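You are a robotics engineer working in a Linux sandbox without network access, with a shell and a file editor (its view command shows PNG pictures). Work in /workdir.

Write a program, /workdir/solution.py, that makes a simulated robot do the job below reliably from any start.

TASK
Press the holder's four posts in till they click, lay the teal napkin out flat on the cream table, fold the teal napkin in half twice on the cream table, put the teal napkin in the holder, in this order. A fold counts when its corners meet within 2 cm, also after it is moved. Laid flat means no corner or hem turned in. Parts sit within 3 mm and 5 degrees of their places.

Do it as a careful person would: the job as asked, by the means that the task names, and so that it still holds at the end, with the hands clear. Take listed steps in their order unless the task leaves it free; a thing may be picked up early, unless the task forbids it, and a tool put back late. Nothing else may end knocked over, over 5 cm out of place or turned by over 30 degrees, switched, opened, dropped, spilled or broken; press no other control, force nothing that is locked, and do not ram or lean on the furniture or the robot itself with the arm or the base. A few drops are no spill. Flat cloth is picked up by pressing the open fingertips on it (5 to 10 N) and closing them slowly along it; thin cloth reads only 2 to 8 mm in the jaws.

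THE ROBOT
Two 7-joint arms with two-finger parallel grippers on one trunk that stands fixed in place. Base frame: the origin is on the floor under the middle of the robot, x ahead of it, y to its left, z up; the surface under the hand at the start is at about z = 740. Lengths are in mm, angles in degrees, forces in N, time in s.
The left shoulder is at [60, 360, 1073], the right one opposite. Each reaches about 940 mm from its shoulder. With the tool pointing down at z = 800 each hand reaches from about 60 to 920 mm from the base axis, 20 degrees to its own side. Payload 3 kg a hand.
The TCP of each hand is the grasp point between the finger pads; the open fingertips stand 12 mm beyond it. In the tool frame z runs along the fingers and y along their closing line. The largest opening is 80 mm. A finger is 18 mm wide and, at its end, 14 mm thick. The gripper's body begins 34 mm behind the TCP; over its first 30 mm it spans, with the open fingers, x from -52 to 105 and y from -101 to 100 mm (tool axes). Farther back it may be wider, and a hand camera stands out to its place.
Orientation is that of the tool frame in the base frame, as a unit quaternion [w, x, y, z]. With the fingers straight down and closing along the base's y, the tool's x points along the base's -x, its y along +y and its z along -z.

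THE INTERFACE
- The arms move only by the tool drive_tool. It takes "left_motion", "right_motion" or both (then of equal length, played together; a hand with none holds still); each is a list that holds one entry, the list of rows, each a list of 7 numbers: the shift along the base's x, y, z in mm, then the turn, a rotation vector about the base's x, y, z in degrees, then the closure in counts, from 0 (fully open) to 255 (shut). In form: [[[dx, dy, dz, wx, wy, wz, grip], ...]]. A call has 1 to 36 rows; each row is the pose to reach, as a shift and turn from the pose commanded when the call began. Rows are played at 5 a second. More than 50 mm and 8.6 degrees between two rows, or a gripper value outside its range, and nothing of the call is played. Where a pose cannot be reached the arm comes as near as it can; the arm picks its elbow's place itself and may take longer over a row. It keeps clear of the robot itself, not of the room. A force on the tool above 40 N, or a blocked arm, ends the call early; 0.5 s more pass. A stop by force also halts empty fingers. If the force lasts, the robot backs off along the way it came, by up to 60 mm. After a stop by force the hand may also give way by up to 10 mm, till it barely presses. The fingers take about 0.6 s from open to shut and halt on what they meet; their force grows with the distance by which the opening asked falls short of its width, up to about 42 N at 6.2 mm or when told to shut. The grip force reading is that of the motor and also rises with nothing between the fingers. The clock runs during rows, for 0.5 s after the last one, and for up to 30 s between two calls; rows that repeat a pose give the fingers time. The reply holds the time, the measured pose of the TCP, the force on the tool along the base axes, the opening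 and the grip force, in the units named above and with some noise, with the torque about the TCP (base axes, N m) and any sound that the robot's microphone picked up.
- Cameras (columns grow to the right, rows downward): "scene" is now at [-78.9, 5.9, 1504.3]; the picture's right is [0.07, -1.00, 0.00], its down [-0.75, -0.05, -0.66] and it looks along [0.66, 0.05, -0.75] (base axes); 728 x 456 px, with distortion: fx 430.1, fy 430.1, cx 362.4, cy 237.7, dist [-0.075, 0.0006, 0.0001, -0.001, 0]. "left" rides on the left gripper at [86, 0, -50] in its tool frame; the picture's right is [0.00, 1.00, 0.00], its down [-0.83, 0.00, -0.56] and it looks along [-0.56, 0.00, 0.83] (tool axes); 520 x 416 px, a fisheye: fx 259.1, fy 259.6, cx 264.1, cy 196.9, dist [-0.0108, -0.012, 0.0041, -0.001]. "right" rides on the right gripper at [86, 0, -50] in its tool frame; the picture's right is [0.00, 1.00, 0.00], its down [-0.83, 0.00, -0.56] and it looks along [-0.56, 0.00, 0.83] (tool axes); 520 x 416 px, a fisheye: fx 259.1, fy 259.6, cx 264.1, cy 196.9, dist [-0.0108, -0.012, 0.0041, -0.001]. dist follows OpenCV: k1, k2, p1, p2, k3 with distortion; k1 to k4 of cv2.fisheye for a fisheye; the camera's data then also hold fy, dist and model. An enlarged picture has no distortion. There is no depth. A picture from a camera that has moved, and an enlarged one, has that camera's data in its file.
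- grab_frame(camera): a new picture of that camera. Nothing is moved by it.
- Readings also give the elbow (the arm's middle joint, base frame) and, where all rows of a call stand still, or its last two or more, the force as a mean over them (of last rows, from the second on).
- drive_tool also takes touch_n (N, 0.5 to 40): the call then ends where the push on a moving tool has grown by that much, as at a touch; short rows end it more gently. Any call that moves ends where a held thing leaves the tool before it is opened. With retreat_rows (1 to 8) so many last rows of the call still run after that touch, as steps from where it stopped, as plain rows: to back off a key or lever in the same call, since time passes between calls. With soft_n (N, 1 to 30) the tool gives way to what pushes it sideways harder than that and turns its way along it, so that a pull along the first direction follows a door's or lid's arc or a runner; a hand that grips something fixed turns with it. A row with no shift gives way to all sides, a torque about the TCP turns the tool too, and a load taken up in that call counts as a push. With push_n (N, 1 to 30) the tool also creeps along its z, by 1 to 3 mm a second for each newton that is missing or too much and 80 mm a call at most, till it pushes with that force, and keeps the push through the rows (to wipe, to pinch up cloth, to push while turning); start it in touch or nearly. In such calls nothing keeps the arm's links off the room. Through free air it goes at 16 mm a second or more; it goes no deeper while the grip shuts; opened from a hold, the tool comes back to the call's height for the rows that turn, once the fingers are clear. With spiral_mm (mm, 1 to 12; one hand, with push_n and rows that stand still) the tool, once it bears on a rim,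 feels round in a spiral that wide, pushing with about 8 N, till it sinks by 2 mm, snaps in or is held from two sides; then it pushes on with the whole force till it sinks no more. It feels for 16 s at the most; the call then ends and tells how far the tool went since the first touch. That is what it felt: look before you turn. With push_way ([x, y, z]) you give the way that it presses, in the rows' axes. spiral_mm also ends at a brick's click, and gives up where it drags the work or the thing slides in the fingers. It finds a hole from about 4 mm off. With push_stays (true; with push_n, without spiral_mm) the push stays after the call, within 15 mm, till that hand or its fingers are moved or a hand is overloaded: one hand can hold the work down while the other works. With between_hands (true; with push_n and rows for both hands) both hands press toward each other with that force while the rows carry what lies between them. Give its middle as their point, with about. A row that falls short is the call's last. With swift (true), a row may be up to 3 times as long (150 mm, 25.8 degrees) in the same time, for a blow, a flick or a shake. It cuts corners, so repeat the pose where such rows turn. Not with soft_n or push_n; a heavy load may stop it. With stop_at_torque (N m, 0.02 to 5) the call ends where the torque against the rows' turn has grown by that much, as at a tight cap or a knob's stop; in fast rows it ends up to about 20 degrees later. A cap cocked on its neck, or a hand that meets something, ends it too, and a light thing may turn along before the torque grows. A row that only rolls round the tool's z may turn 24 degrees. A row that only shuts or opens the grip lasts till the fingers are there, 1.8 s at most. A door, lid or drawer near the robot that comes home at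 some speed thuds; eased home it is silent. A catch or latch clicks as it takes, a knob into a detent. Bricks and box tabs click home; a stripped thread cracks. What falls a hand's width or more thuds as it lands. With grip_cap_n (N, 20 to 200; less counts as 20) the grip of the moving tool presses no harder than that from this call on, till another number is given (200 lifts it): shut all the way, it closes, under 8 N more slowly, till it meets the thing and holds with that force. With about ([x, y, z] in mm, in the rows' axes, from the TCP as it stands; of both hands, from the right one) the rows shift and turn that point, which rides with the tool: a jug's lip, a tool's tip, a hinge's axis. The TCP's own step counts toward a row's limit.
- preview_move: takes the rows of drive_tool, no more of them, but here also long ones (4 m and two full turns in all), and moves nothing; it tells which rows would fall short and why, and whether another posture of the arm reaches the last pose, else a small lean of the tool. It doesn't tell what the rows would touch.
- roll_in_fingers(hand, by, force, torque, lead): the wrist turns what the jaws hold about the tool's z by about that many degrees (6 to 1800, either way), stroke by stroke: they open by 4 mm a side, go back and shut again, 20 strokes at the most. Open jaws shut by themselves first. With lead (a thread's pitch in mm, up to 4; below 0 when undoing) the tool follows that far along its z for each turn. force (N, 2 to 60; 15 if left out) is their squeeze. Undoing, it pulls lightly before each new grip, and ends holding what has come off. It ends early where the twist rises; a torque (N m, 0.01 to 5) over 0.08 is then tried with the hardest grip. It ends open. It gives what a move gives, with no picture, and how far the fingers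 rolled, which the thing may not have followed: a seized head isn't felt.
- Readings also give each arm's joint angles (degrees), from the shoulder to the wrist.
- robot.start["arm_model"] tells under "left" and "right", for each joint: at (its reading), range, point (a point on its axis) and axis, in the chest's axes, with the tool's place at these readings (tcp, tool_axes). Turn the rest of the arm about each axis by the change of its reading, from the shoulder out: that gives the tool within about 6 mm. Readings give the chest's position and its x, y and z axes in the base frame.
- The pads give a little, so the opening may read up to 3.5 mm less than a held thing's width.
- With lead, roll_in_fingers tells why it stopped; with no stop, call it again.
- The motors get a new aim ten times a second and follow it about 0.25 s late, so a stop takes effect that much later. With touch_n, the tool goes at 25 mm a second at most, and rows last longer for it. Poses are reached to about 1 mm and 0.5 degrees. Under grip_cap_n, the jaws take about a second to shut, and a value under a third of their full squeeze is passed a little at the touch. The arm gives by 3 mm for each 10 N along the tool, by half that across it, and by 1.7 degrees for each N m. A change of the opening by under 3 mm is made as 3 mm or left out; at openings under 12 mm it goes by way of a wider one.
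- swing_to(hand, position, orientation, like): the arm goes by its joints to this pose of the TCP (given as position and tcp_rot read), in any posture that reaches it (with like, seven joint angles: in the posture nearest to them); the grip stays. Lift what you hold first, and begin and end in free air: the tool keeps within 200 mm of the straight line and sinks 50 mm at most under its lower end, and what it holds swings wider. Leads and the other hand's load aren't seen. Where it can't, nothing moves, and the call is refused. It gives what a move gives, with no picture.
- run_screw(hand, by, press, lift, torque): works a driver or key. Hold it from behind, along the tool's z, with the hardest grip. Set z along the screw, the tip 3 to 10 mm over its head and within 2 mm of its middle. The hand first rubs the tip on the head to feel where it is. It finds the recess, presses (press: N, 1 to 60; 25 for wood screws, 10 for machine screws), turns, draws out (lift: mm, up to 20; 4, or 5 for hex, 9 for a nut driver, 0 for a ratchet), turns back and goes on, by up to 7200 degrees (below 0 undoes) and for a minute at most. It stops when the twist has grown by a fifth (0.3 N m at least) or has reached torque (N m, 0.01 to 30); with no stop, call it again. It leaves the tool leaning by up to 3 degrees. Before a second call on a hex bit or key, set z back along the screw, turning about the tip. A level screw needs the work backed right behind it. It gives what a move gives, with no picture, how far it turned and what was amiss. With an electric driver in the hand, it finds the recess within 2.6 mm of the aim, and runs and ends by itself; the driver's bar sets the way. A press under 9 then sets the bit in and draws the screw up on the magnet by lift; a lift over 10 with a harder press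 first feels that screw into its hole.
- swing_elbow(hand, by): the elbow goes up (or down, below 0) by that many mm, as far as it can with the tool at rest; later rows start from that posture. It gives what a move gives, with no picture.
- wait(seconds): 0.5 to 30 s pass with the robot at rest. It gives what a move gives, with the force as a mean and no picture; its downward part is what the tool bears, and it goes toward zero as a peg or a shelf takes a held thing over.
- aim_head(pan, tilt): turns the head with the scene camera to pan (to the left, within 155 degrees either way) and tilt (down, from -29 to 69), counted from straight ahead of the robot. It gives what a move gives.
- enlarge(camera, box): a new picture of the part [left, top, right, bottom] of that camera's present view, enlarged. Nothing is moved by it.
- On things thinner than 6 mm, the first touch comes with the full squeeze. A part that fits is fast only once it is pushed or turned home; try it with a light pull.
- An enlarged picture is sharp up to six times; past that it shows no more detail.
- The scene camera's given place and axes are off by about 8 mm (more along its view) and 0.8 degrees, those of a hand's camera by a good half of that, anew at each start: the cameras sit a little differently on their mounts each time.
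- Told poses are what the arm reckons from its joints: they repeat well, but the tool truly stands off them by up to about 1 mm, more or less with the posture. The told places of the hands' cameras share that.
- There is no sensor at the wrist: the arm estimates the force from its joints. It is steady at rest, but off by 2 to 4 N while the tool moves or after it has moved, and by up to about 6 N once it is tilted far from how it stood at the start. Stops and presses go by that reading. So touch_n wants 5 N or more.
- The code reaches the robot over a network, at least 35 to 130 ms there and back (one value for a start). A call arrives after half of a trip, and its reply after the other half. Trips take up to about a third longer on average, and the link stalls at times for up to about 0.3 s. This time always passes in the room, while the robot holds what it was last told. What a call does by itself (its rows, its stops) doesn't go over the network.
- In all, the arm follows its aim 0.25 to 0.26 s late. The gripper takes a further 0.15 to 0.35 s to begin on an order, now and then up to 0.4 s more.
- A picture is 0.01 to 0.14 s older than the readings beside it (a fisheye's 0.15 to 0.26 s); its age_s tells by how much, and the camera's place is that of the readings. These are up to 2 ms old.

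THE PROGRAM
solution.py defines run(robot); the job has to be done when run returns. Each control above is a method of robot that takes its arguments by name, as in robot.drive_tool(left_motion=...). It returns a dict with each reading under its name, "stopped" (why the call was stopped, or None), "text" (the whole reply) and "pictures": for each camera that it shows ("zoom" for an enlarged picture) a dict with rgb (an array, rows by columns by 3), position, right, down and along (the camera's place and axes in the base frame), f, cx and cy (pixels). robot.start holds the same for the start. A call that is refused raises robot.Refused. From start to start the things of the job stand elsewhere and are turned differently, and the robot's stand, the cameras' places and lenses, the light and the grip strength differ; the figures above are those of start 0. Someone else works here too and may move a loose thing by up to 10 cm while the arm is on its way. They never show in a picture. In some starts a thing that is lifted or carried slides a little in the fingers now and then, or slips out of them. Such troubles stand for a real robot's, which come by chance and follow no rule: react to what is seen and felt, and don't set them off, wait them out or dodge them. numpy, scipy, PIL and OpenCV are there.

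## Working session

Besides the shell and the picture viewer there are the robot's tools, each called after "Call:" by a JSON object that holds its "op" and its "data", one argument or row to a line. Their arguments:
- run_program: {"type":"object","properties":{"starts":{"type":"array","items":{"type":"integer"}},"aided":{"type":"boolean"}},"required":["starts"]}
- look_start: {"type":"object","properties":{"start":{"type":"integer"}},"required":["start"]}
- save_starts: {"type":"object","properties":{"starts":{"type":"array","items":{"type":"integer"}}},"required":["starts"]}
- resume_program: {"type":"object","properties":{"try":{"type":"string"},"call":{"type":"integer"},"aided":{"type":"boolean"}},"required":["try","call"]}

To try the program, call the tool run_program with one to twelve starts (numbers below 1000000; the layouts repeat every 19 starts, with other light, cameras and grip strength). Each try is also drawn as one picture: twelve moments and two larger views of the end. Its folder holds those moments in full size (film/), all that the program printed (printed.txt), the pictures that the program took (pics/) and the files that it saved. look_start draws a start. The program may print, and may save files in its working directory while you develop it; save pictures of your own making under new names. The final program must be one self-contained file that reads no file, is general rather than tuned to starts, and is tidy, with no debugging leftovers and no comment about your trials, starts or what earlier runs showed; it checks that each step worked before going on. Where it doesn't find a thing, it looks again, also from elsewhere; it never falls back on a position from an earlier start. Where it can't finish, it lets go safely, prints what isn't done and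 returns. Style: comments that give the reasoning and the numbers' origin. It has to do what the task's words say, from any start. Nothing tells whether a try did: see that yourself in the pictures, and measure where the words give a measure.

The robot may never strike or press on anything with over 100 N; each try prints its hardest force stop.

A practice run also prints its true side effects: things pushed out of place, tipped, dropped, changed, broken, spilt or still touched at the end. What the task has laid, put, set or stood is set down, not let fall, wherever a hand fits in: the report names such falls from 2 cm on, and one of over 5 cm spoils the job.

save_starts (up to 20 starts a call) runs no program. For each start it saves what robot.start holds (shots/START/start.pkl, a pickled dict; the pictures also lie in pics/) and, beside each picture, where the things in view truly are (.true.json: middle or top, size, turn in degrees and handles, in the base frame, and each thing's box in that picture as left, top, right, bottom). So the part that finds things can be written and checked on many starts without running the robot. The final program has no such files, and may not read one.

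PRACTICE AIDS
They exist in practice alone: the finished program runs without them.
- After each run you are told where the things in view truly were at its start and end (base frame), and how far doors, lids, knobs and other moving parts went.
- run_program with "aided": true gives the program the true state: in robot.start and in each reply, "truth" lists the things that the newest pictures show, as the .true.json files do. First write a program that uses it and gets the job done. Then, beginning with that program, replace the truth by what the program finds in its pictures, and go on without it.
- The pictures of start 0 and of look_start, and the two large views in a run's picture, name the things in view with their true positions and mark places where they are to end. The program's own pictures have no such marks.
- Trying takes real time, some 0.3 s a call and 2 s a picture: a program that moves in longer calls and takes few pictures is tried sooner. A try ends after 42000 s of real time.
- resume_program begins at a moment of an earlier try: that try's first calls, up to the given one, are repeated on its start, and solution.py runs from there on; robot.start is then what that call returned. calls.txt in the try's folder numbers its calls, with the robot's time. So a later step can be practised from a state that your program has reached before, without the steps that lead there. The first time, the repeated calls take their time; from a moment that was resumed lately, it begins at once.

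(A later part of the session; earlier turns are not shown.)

```bash
cd /workdir; for r in 039 040 041; do echo $r; cut -c1-210 runs/${r}_start9/log.txt | tail -22; done; python3 - <<'E'
import pickle,numpy as np
for r in ('039','040','041'):
    for d in pickle.load(open(f'/workdir/runs/{r}_start9/seen.pkl','rb')):
        if d['truth'] and d['camera']!='right':
            C=np.array(d['truth']['own_corners']); print(r,d['tag'],(C-C.mean(0)).round().astype(int).tolist())
E
```

```text
039
   holder [ 621.4 -334.    -2.8] 0.74 [47 64  0 67]
  slide: holder [ 621.4 -334.    -2.8] goal [ 590. -140.    0.] [([621.0, -335.0, 749.0], 0, -3.0)] t 863.3
   post [ 626.4 -212.9] score [0.72, 0.78]
  grip right <[ 626.4 -212.9  792. ] yaw 13 lean [0. 0.]> w 13.9 t 875.0
    slid <[ 627.4 -213.1  792. ] yaw 13 lean [0. 0.]> <[590. -19. 792.] yaw 16 lean [0. 0.]> [ 0.9 -4.  -0.1] [0.24, -0.01, -0.02]
   holder [ 603.4 -141.     5. ] 0.73 [60 64 67 67]
  slide: holder [ 603.4 -141.     5. ] goal [ 590. -140.    0.] [([602.0, -141.0, 749.0], 0, 5.0)] t 886.0
   post [ 613.4 -263.1] score [0.7, 0.76]
  grip right <[ 613.4 -263.1  792. ] yaw 13 lean [0. 0.]> w 13.7 t 897.5
    slid <[ 613.9 -261.6  792. ] yaw 13 lean [0. 0.]> <[ 590. -261.  792.] yaw 8 lean [0. 0.]> [ 1.9 -0.7  0.2] [0.2, 0.23, 0.12]
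   holder [ 590.2 -139.3    0.7] 0.72 [62 64 67 67]
  slide: holder [ 590.2 -139.3    0.7] goal [ 590. -140.    0.] [([589.0, -140.0, 749.0], 0, 1.0)] t 905.4
SEE square [622. 152.  -4.] 190 183 fill 0.948 area 33 C 4 | open 0.26 top 757 hems 6 4 4 6 diag 7 4 z [741 745 744 741] t 905
  shift left [-18.   3.] 0.9
  shift right [-6.   4.5] 0.91
  pinch <[684.7 220.7 752. ] yaw -94 lean [-0. -0.]> <[685.9  78.6 752. ] yaw 86 lean [0. 0.]> off [ 0.8 -0.2  3.3] [ 1.  -0.1  2.8] F [9.5 7.7] w [11.3, 9.7] t 919.2
  hang [11.2, 9.7] | open 0.06 top 1004 hems 35 27 4 5 diag 9 30 z [820 847 825 823] <[489.2 -69.4 994.7] yaw -94 lean [-0.  -0.2]> <[ 491.  -211.7  994.9] yaw 86 lean [-0.1 -0.1]>
SEE loaded [ 590. -134.    0.] 192 178 fill 0.939 area 32 C 4 | open 0.25 top 778 hems 12 19 5 7 diag 9 18 z [759 765 763 759] t 942
True
040
   holder [ 590.2 -139.4    0.6] 0.72 [61 64 67 67]
SEE square [622. 151.  -5.] 191 183 fill 0.947 area 33 C 4 | open 0.26 top 757 hems 6 4 4 6 diag 7 4 z [741 745 744 741] t 906
  shift left [-19.5   3. ] 0.96
  shift right [-13.5   4.5] 0.96
  edge [703.7 218.4] [702.7 218.5]
  edge [698.2  76.4] [698.7  76.4]
  pinch <[697.7 218.9 752. ] yaw -95 lean [-0. -0.]> <[693.7  76.8 753.6] yaw 85 lean [ 1. 12.]> off [ 1.5 -0.4  3.1] [0.9 0.  2.3] F [8.  8.5] w [3.1, 2.5] t 919.6
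  hang [2.9, 2.5] | open 0.06 top 1001 hems 23 18 8 8 diag 14 19 z [816 832 815 815]
SEE loaded [ 584. -141.    2.] 197 187 fill 0.923 area 34 C 4 | open 0.26 top 776 hems 9 17 12 8 diag 19 9 z [759 763 759 759] t 943
True
   holder [ 590.2 -139.4    0.7] 0.45 [61 64 67 67]
  slide: holder [ 590.2 -139.4    0.7] goal [ 627. -215.   -7.] [([589.0, -140.0, 749.0], 0, 1.0)] t 943.3
   post [586.8 -18.4] score [0.75, 0.77]
  grip right <[586.8 -18.4 792. ] yaw 37 lean [0. 0.]> w 13.9 t 953.9
    slid <[588.8 -18.4 792. ] yaw 37 lean [0. 0.]> <[641.7 -94.9 792. ] yaw 29 lean [0. 0.]> [-1.6  2.   1.8] [-0.14, 0.08, -0.14]
   holder [ 627.9 -214.4   -7.1] 0.46 [63 64 67 67]
  slide: holder [ 627.9 -214.4   -7.1] goal [ 627. -215.   -7.] [([627.0, -215.0, 749.0], 0, -7.0)] t 963.6
True
SEE end [ 622. -215.   -6.] 198 186 fill 0.929 area 34 C 4 | open 0.26 top 776 hems 9 16 11 8 diag 19 9 z [759 762 759 759] t 964
041
   holder [ 590.2 -139.3    0.7] 0.72 [61 64 67 67]
SEE square [622. 151.  -5.] 191 183 fill 0.947 area 33 C 4 | open 0.26 top 757 hems 6 4 4 6 diag 7 4 z [741 745 744 741] t 906
  shift left [-19.5   3. ] 0.96
  shift right [-13.5   4.5] 0.96
  edge [703.7 218.4] [702.7 218.5]
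  edge [698.2  76.4] [698.2  76.4]
  pinch <[697.7 218.9 752. ] yaw -95 lean [-0. -0.]> <[693.2  76.8 753.6] yaw 85 lean [ 1. 12.]> off [ 0.2 -0.2  3.2] [0.3 0.3 2.2] F [9.5 9. ] w [3.1, 3.6] t 919.0
  hang [3.1, 3.6] | open 0.06 top 1006 hems 24 14 18 9 diag 19 20 z [821 841 839 822]
    [[-99, 91, 3], [-107, 74, 23], [-104, 96, 22], [-108, 90, 4]]
    [[-90, 92, 1], [-110, 66, 7], [-85, 96, 6], [-102, 90, 1]]
    [[-90, 93, 1], [-108, 83, 2], [-84, 100, 4], [-101, 91, 1]]
    [[-90, 93, 1], [-92, 87, 6], [-83, 101, 4], [-99, 92, 1]]
    [[-78, 92, 1], [-70, 87, 5], [-68, 99, 5], [-84, 92, 1]]
SEE loaded [ 606. -135.   -1.] 184 184 fill 0.946 area 32 C 4 | open 0.27 top 773 hems 10 13 17 5 diag 13 14 z [759 762 763 759] t 948
True [[-75, 93, 1], [-68, 86, 4], [-64, 98, 5], [-80, 93, 1]]
039 square [[4, 2, -2], [0, -2, 2], [-2, 2, 1], [-1, -2, -2]]
039 hover [[4, 2, -2], [0, -2, 2], [-2, 2, 1], [-1, -2, -2]]
039 loaded [[1, -2, -2], [11, 2, 4], [-7, -2, 2], [-6, 0, -2]]
040 square [[4, 2, -2], [0, -2, 2], [-2, 2, 1], [-1, -2, -2]]
040 hover [[4, 2, -2], [0, -2, 2], [-2, 2, 1], [-1, -2, -2]]
040 loaded [[6, 5, -1], [5, -3, 3], [-11, -4, -1], [-1, 2, -1]]
040 end [[7, 4, -1], [5, -4, 2], [-11, -3, -1], [-1, 2, -1]]
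041 square [[4, 2, -2], [0, -2, 2], [-2, 2, 1], [-1, -2, -2]]
041 hover [[4, 2, -2], [0, -2, 2], [-2, 2, 1], [-1, -2, -2]]
041 loaded [[-3, 0, -2], [4, -6, 1], [8, 6, 2], [-8, 0, -2]]
```

```bash
cd /workdir; cat src/zlib.py > src/z33.py; cat >> src/z33.py <<'E'
def arc(hold,hem,angle,way,L,foot,degs,less=10):
    c=(L+foot)/2; R=c-foot-less
    return [hold.poses(hem+way*(c+R*math.cos(a))*heading(angle),TOUCH_Z+R*math.sin(a)+4,angle) for a in np.radians(degs)]
def s_way(hold,hem,angle,way,L,foot):
    ahead=way*heading(angle); c=(L+foot)/2
    for lead in (170,140,110,80,50):
        start=hem-lead*ahead
        if start[0]>NEAREST_X and hold.poses(start,TOUCH_Z+L+35,angle): break
    marks=[(-lead,L+10),(15,L-55),(c+8,L-c-8)]
    return hold.lift_way(start,TOUCH_Z+L+35,angle)+[hold.poses(hem+s*ahead,TOUCH_Z+z,angle) for s,z in marks]+arc(hold,hem,angle,way,L,foot,[102,119,135,150,165],28)
def end_pinches(P,u,v,W,depth=30.,jaws=46.,push=9):
    d=unit(u+v); c=unit(u-v)
    return {'right':Pinch(P+depth*d,angle_of(d),jaws,push=push,tilts=(15,8,0)),'left':Pinch(P+W*v+14*c,angle_of(d),jaws,jaws/2*c,push=push,tilts=(15,8,0))}
def outward(H,P,route):
    for k in (0,):
        poses=H.plan(P,route)
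    return poses
def release(n,jaws=46.,iron=4):
    H=n.hands; H.press(iron,HANDS); c=-H.pinches['left'].sweep
    turn=n.rig.pose('left').yaw-n.yaw0; c=placed(c,(0,0,turn))
    H.work_jaws(jaws,{'right':np.zeros(2),'left':c},8,push_n=iron,push_way=STRAIGHT_DOWN); kp(n,'open'); H.shift(40*UP,speed=60); H.shift(60*UP)
def fold2(n,hem,angle=0.,way=-1):
    H,rig=n.hands,n.rig; o=n.see('s1'); C=tc(n,'scene'); free,held=strip_pairs(C[:,:2])
    u=unit((C[free].mean(0)-C[held].mean(0))[:2]); v=-left_of(u); tip=C[held][:,:2].mean(0)
    W=np.max((o.points[np.abs((o.points-tip)@u-20)<15]-tip)@v); P=end_pinches(tip,u,v,W); L,foot=350.,21.
    route=lambda hold:s_way(hold,hem,angle,way,L,foot)
    poses=H.plan(P,route); log('FOLD2 W',W,poses,'t',rig.now['time_s'])
    if poses is None or not H.hover(P,poses): log('no plan',{h:H.stances(h,p) for h,p in P.items()}); return None
    kp(n,'fhover'); ok=H.pinch(poses); n.yaw0=rig.pose('left').yaw; log(' held',rel(n,kp(n,'held'),'right',angle_of(-u)))
    if not ok: H.let_go(); return None
    hold=Hold(H.poses()); path=route(hold); H.carry(path[:5],150,rest=4); log(' hang',round(hold.gap),[rig.width(h) for h in HANDS],rel(n,kp(n,'hang'),'right',angle))
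    H.carry(path[5:-3],140); a=heading(angle); side=left_of(a)
    for tag,degs in (('arc',[140,152,164]),('over',None)):
        C=kp(n,tag); off=C[held][:,:2].mean(0)-rig.pose('right').p[:2]
        new=C[free][:,:2].mean(0)+(hold.gap/2-off@side)*side; log(' ',tag,'corr',(new-hem).round(),rel(n,C,'right',angle)); hem=new; foot=-way*off@a
        if degs: H.carry(arc(hold,hem,angle,way,L,foot,degs),120)
    mid=hem+way*foot*a
    H.carry([hold.poses(mid+way*2*a,TOUCH_Z+32,angle),hold.poses(mid,TOUCH_Z+14,angle)],50)
    spread4('down',kp(n,'down'),angle); release(n); spread4('after',kp(n,'after'),angle)
    return n.see('fold')
def load(n,o,end,angle=0.):
    H,rig=n.hands,n.rig; C=tc(n,'scene'); tip=C[:,:2].mean(0); u=-o.side(0)[0]; v=-left_of(u)
    W=np.max((o.points[np.abs((o.points-tip)@u-20)<15]-tip)@v); P=end_pinches(tip,u,v,W,33.,52.,10)
    route=lambda hold:sum(n.lay_way(hold,end,angle,165.,160.),[])
    poses=H.plan(P,route); log('LOAD W',W,poses,'t',rig.now['time_s'])
    if poses is None or not H.hover(P,poses): log('no plan',{h:H.stances(h,p) for h,p in P.items()}); return None
    kp(n,'fhover'); ok=H.pinch(poses); n.yaw0=rig.pose('left').yaw; log(' held',rel(n,kp(n,'held'),'right',angle_of(-u)))
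    if not ok: H.let_go(); return None
    path=route(Hold(H.poses())); H.carry(path[:5],150,rest=4); log(' hang',[rig.width(h) for h in HANDS],rel(n,kp(n,'hang'),'right',angle))
    H.carry(path[5:-2]+[{h:p.moved(6*UP) for h,p in s.items()} for s in path[-2:]],110); spread4('down',kp(n,'down'),angle); release(n,52.); spread4('after',kp(n,'after'),angle)
    return n.see('fold')
def run(robot):
    room=Room(robot); restore(room); room.in_block=[1,2,3]; n=Napkin(room); rig=room.rig
    o=fold2(n,np.array([660.,60.]))
    if o: load(n,o,np.array([650.,60.]))
E
python3 src/build.py z33.py state=055_start11; cat /tmp/off.py; cat /tmp/t11.py | head -30
```

```text
2378 lines
import sys,pickle,numpy as np
sys.path.insert(0,'/workdir/src')
from dev import load_mod
m=load_mod()
def room_for(run):
    s=pickle.load(open(f'/workdir/runs/{run}/state.pkl','rb'))
    r=m.Room.__new__(m.Room); r.__dict__.update(s); r.in_block=[]
    class R:
        def pose(self,h): return m.PARK[h]
        def can_follow(self,w): return True
    r.rig=R(); return r
exec(open('/tmp/off.py').read())
r=room_for('055_start11'); r.in_block=[0,1,2,3]; n=m.Napkin(r); H=n.hands
t=open('/workdir/src/z29.py').read(); exec(t[:t.index('def errs')],m.__dict__)
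poses={'left':m.Pose([545,239,752],-90),'right':m.Pose([546,-83,752],90)}
hold=m.Hold(poses); print(r.lane,r.holder,r.block)
for w in m.s_way(hold,np.array([555.,r.lane-5]),0,304,70,425): print(w, w and [(bool(r.clear(h,p,0)),round(r.leeway(p,0))) for h,p in w.items()])
```

```bash
cd /workdir && ls src && wc -l src/*.py && cat src/z33.py
```

```text
a_core.py
b_vision.py
base0.py
build.py
c_room.py
d_posts.py
dev.py
e_shape.py
f_cloth.py
g_napkin.py
h_main.py
layouts.py
lg.sh
sheet.py
x1.py
x2.py
x3.py
x4.py
z0.py
z1.py
z10.py
z11.py
z12.py
z13.py
z14.py
z15.py
z16.py
z17.py
z18.py
z19.py
z2.py
z20.py
z21.py
z22.py
z23.py
z24.py
z25.py
z26.py
z27.py
z28.py
z29.py
z3.py
z30.py
z31.py
z32.py
z33.py
z4.py
z5.py
z6.py
z6h.py
z7.py
z8.py
z9.py
zdev.py
zlib.py
   378 src/a_core.py
   290 src/b_vision.py
    63 src/base0.py
    20 src/build.py
   305 src/c_room.py
   438 src/d_posts.py
    34 src/dev.py
   166 src/e_shape.py
   256 src/f_cloth.py
   399 src/g_napkin.py
    19 src/h_main.py
    13 src/layouts.py
    28 src/sheet.py
    26 src/x1.py
    31 src/x2.py
     8 src/x3.py
    24 src/x4.py
     0 src/z0.py
    15 src/z1.py
    24 src/z10.py
    17 src/z11.py
     8 src/z12.py
     5 src/z13.py
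     3 src/z14.py
    36 src/z15.py
    29 src/z16.py
    10 src/z17.py
     3 src/z18.py
     4 src/z19.py
    93 src/z2.py
    27 src/z20.py
    55 src/z21.py
   110 src/z22.py
    61 src/z23.py
    66 src/z24.py
    73 src/z25.py
    66 src/z26.py
    65 src/z27.py
    18 src/z28.py
    59 src/z29.py
    74 src/z3.py
    76 src/z30.py
    33 src/z31.py
    45 src/z32.py
    72 src/z33.py
    47 src/z4.py
    63 src/z5.py
    53 src/z6.py
    45 src/z6h.py
    55 src/z7.py
     3 src/z8.py
    19 src/z9.py
    34 src/zdev.py
    17 src/zlib.py
  3981 total
def tc(n,cam='left'):
    n.rig.look(cam); C=corners(n.rig)
    if C is None: n.rig.look('scene'); C=corners(n.rig)
    return C
def kp(n,tag):
    for h in n.hands.pinches: keep(n.room,tag,n.rig.look(h),h); SAVED[-1]['poses']={k:(p.p,p.yaw,p.lean) for k,p in n.hands.poses().items()}
    return corners(n.rig)
    return hold.lift_way(start,TOUCH_Z+L+35,angle)+[hold.poses(hem+s*ahead,TOUCH_Z+z,angle) for s,z in marks]+arc(hold,hem,angle,L,foot,[102,119,135,150,165],28)
def errs(tag,C,pairs,angle):
    F=np.array([at(heading(angle),0),at(heading(angle+90),0),UP])
def rel(n,C,hand,angle):
    F=np.array([at(heading(angle),0),at(heading(angle+90),0),UP]); return [(F@(c-n.rig.pose(hand).p)).astype(int).tolist() for c in C]
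def strip_pairs(C):
    k=int(np.argmin(C[:,1])); d=np.linalg.norm(C-C[k],axis=1); s=np.argsort(d)
    return list(s[2:]),list(s[:2])
def spread4(tag,C,angle):
    F=np.array([at(heading(angle),0),at(heading(angle+90),0),UP]); log('ERR',tag,((C-C.mean(0))@F.T).round().astype(int).tolist(),'max',round(max(dist(p,q) for p in C for q in C)))
def arc(hold,hem,angle,way,L,foot,degs,less=10):
    c=(L+foot)/2; R=c-foot-less
    return [hold.poses(hem+way*(c+R*math.cos(a))*heading(angle),TOUCH_Z+R*math.sin(a)+4,angle) for a in np.radians(degs)]
def s_way(hold,hem,angle,way,L,foot):
    ahead=way*heading(angle); c=(L+foot)/2
    for lead in (170,140,110,80,50):
        start=hem-lead*ahead
        if start[0]>NEAREST_X and hold.poses(start,TOUCH_Z+L+35,angle): break
    marks=[(-lead,L+10),(15,L-55),(c+8,L-c-8)]
    return hold.lift_way(start,TOUCH_Z+L+35,angle)+[hold.poses(hem+s*ahead,TOUCH_Z+z,angle) for s,z in marks]+arc(hold,hem,angle,way,L,foot,[102,119,135,150,165],28)
def end_pinches(P,u,v,W,depth=30.,jaws=46.,push=9):
    d=unit(u+v); c=unit(u-v)
    return {'right':Pinch(P+depth*d,angle_of(d),jaws,push=push,tilts=(15,8,0)),'left':Pinch(P+W*v+14*c,angle_of(d),jaws,jaws/2*c,push=push,tilts=(15,8,0))}
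def outward(H,P,route):
    for k in (0,):
        poses=H.plan(P,route)
    return poses
def release(n,jaws=46.,iron=4):
    H=n.hands; H.press(iron,HANDS); c=-H.pinches['left'].sweep
    turn=n.rig.pose('left').yaw-n.yaw0; c=placed(c,(0,0,turn))
    H.work_jaws(jaws,{'right':np.zeros(2),'left':c},8,push_n=iron,push_way=STRAIGHT_DOWN); kp(n,'open'); H.shift(40*UP,speed=60); H.shift(60*UP)
def fold2(n,hem,angle=0.,way=-1):
    H,rig=n.hands,n.rig; o=n.see('s1'); C=tc(n,'scene'); free,held=strip_pairs(C[:,:2])
    u=unit((C[free].mean(0)-C[held].mean(0))[:2]); v=-left_of(u); tip=C[held][:,:2].mean(0)
    W=np.max((o.points[np.abs((o.points-tip)@u-20)<15]-tip)@v); P=end_pinches(tip,u,v,W); L,foot=350.,21.
    route=lambda hold:s_way(hold,hem,angle,way,L,foot)
    poses=H.plan(P,route); log('FOLD2 W',W,poses,'t',rig.now['time_s'])
    if poses is None or not H.hover(P,poses): log('no plan',{h:H.stances(h,p) for h,p in P.items()}); return None
    kp(n,'fhover'); ok=H.pinch(poses); n.yaw0=rig.pose('left').yaw; log(' held',rel(n,kp(n,'held'),'right',angle_of(-u)))
    if not ok: H.let_go(); return None
    hold=Hold(H.poses()); path=route(hold); H.carry(path[:5],150,rest=4); log(' hang',round(hold.gap),[rig.width(h) for h in HANDS],rel(n,kp(n,'hang'),'right',angle))
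    H.carry(path[5:-3],140); a=heading(angle); side=left_of(a)
    for tag,degs in (('arc',[140,152,164]),('over',None)):
        C=kp(n,tag); off=C[held][:,:2].mean(0)-rig.pose('right').p[:2]
        new=C[free][:,:2].mean(0)+(hold.gap/2-off@side)*side; log(' ',tag,'corr',(new-hem).round(),rel(n,C,'right',angle)); hem=new; foot=-way*off@a
        if degs: H.carry(arc(hold,hem,angle,way,L,foot,degs),120)
    mid=hem+way*foot*a
    H.carry([hold.poses(mid+way*2*a,TOUCH_Z+32,angle),hold.poses(mid,TOUCH_Z+14,angle)],50)
    spread4('down',kp(n,'down'),angle); release(n); spread4('after',kp(n,'after'),angle)
    return n.see('fold')
def load(n,o,end,angle=0.):
    H,rig=n.hands,n.rig; C=tc(n,'scene'); tip=C[:,:2].mean(0); u=-o.side(0)[0]; v=-left_of(u)
    W=np.max((o.points[np.abs((o.points-tip)@u-20)<15]-tip)@v); P=end_pinches(tip,u,v,W,33.,52.,10)
    route=lambda hold:sum(n.lay_way(hold,end,angle,165.,160.),[])
    poses=H.plan(P,route); log('LOAD W',W,poses,'t',rig.now['time_s'])
    if poses is None or not H.hover(P,poses): log('no plan',{h:H.stances(h,p) for h,p in P.items()}); return None
    kp(n,'fhover'); ok=H.pinch(poses); n.yaw0=rig.pose('left').yaw; log(' held',rel(n,kp(n,'held'),'right',angle_of(-u)))
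    if not ok: H.let_go(); return None
    path=route(Hold(H.poses())); H.carry(path[:5],150,rest=4); log(' hang',[rig.width(h) for h in HANDS],rel(n,kp(n,'hang'),'right',angle))
    H.carry(path[5:-2]+[{h:p.moved(6*UP) for h,p in s.items()} for s in path[-2:]],110); spread4('down',kp(n,'down'),angle); release(n,52.); spread4('after',kp(n,'after'),angle)
    return n.see('fold')
def run(robot):
    room=Room(robot); restore(room); room.in_block=[1,2,3]; n=Napkin(room); rig=room.rig
    o=fold2(n,np.array([660.,60.]))
    if o: load(n,o,np.array([650.,60.]))
```

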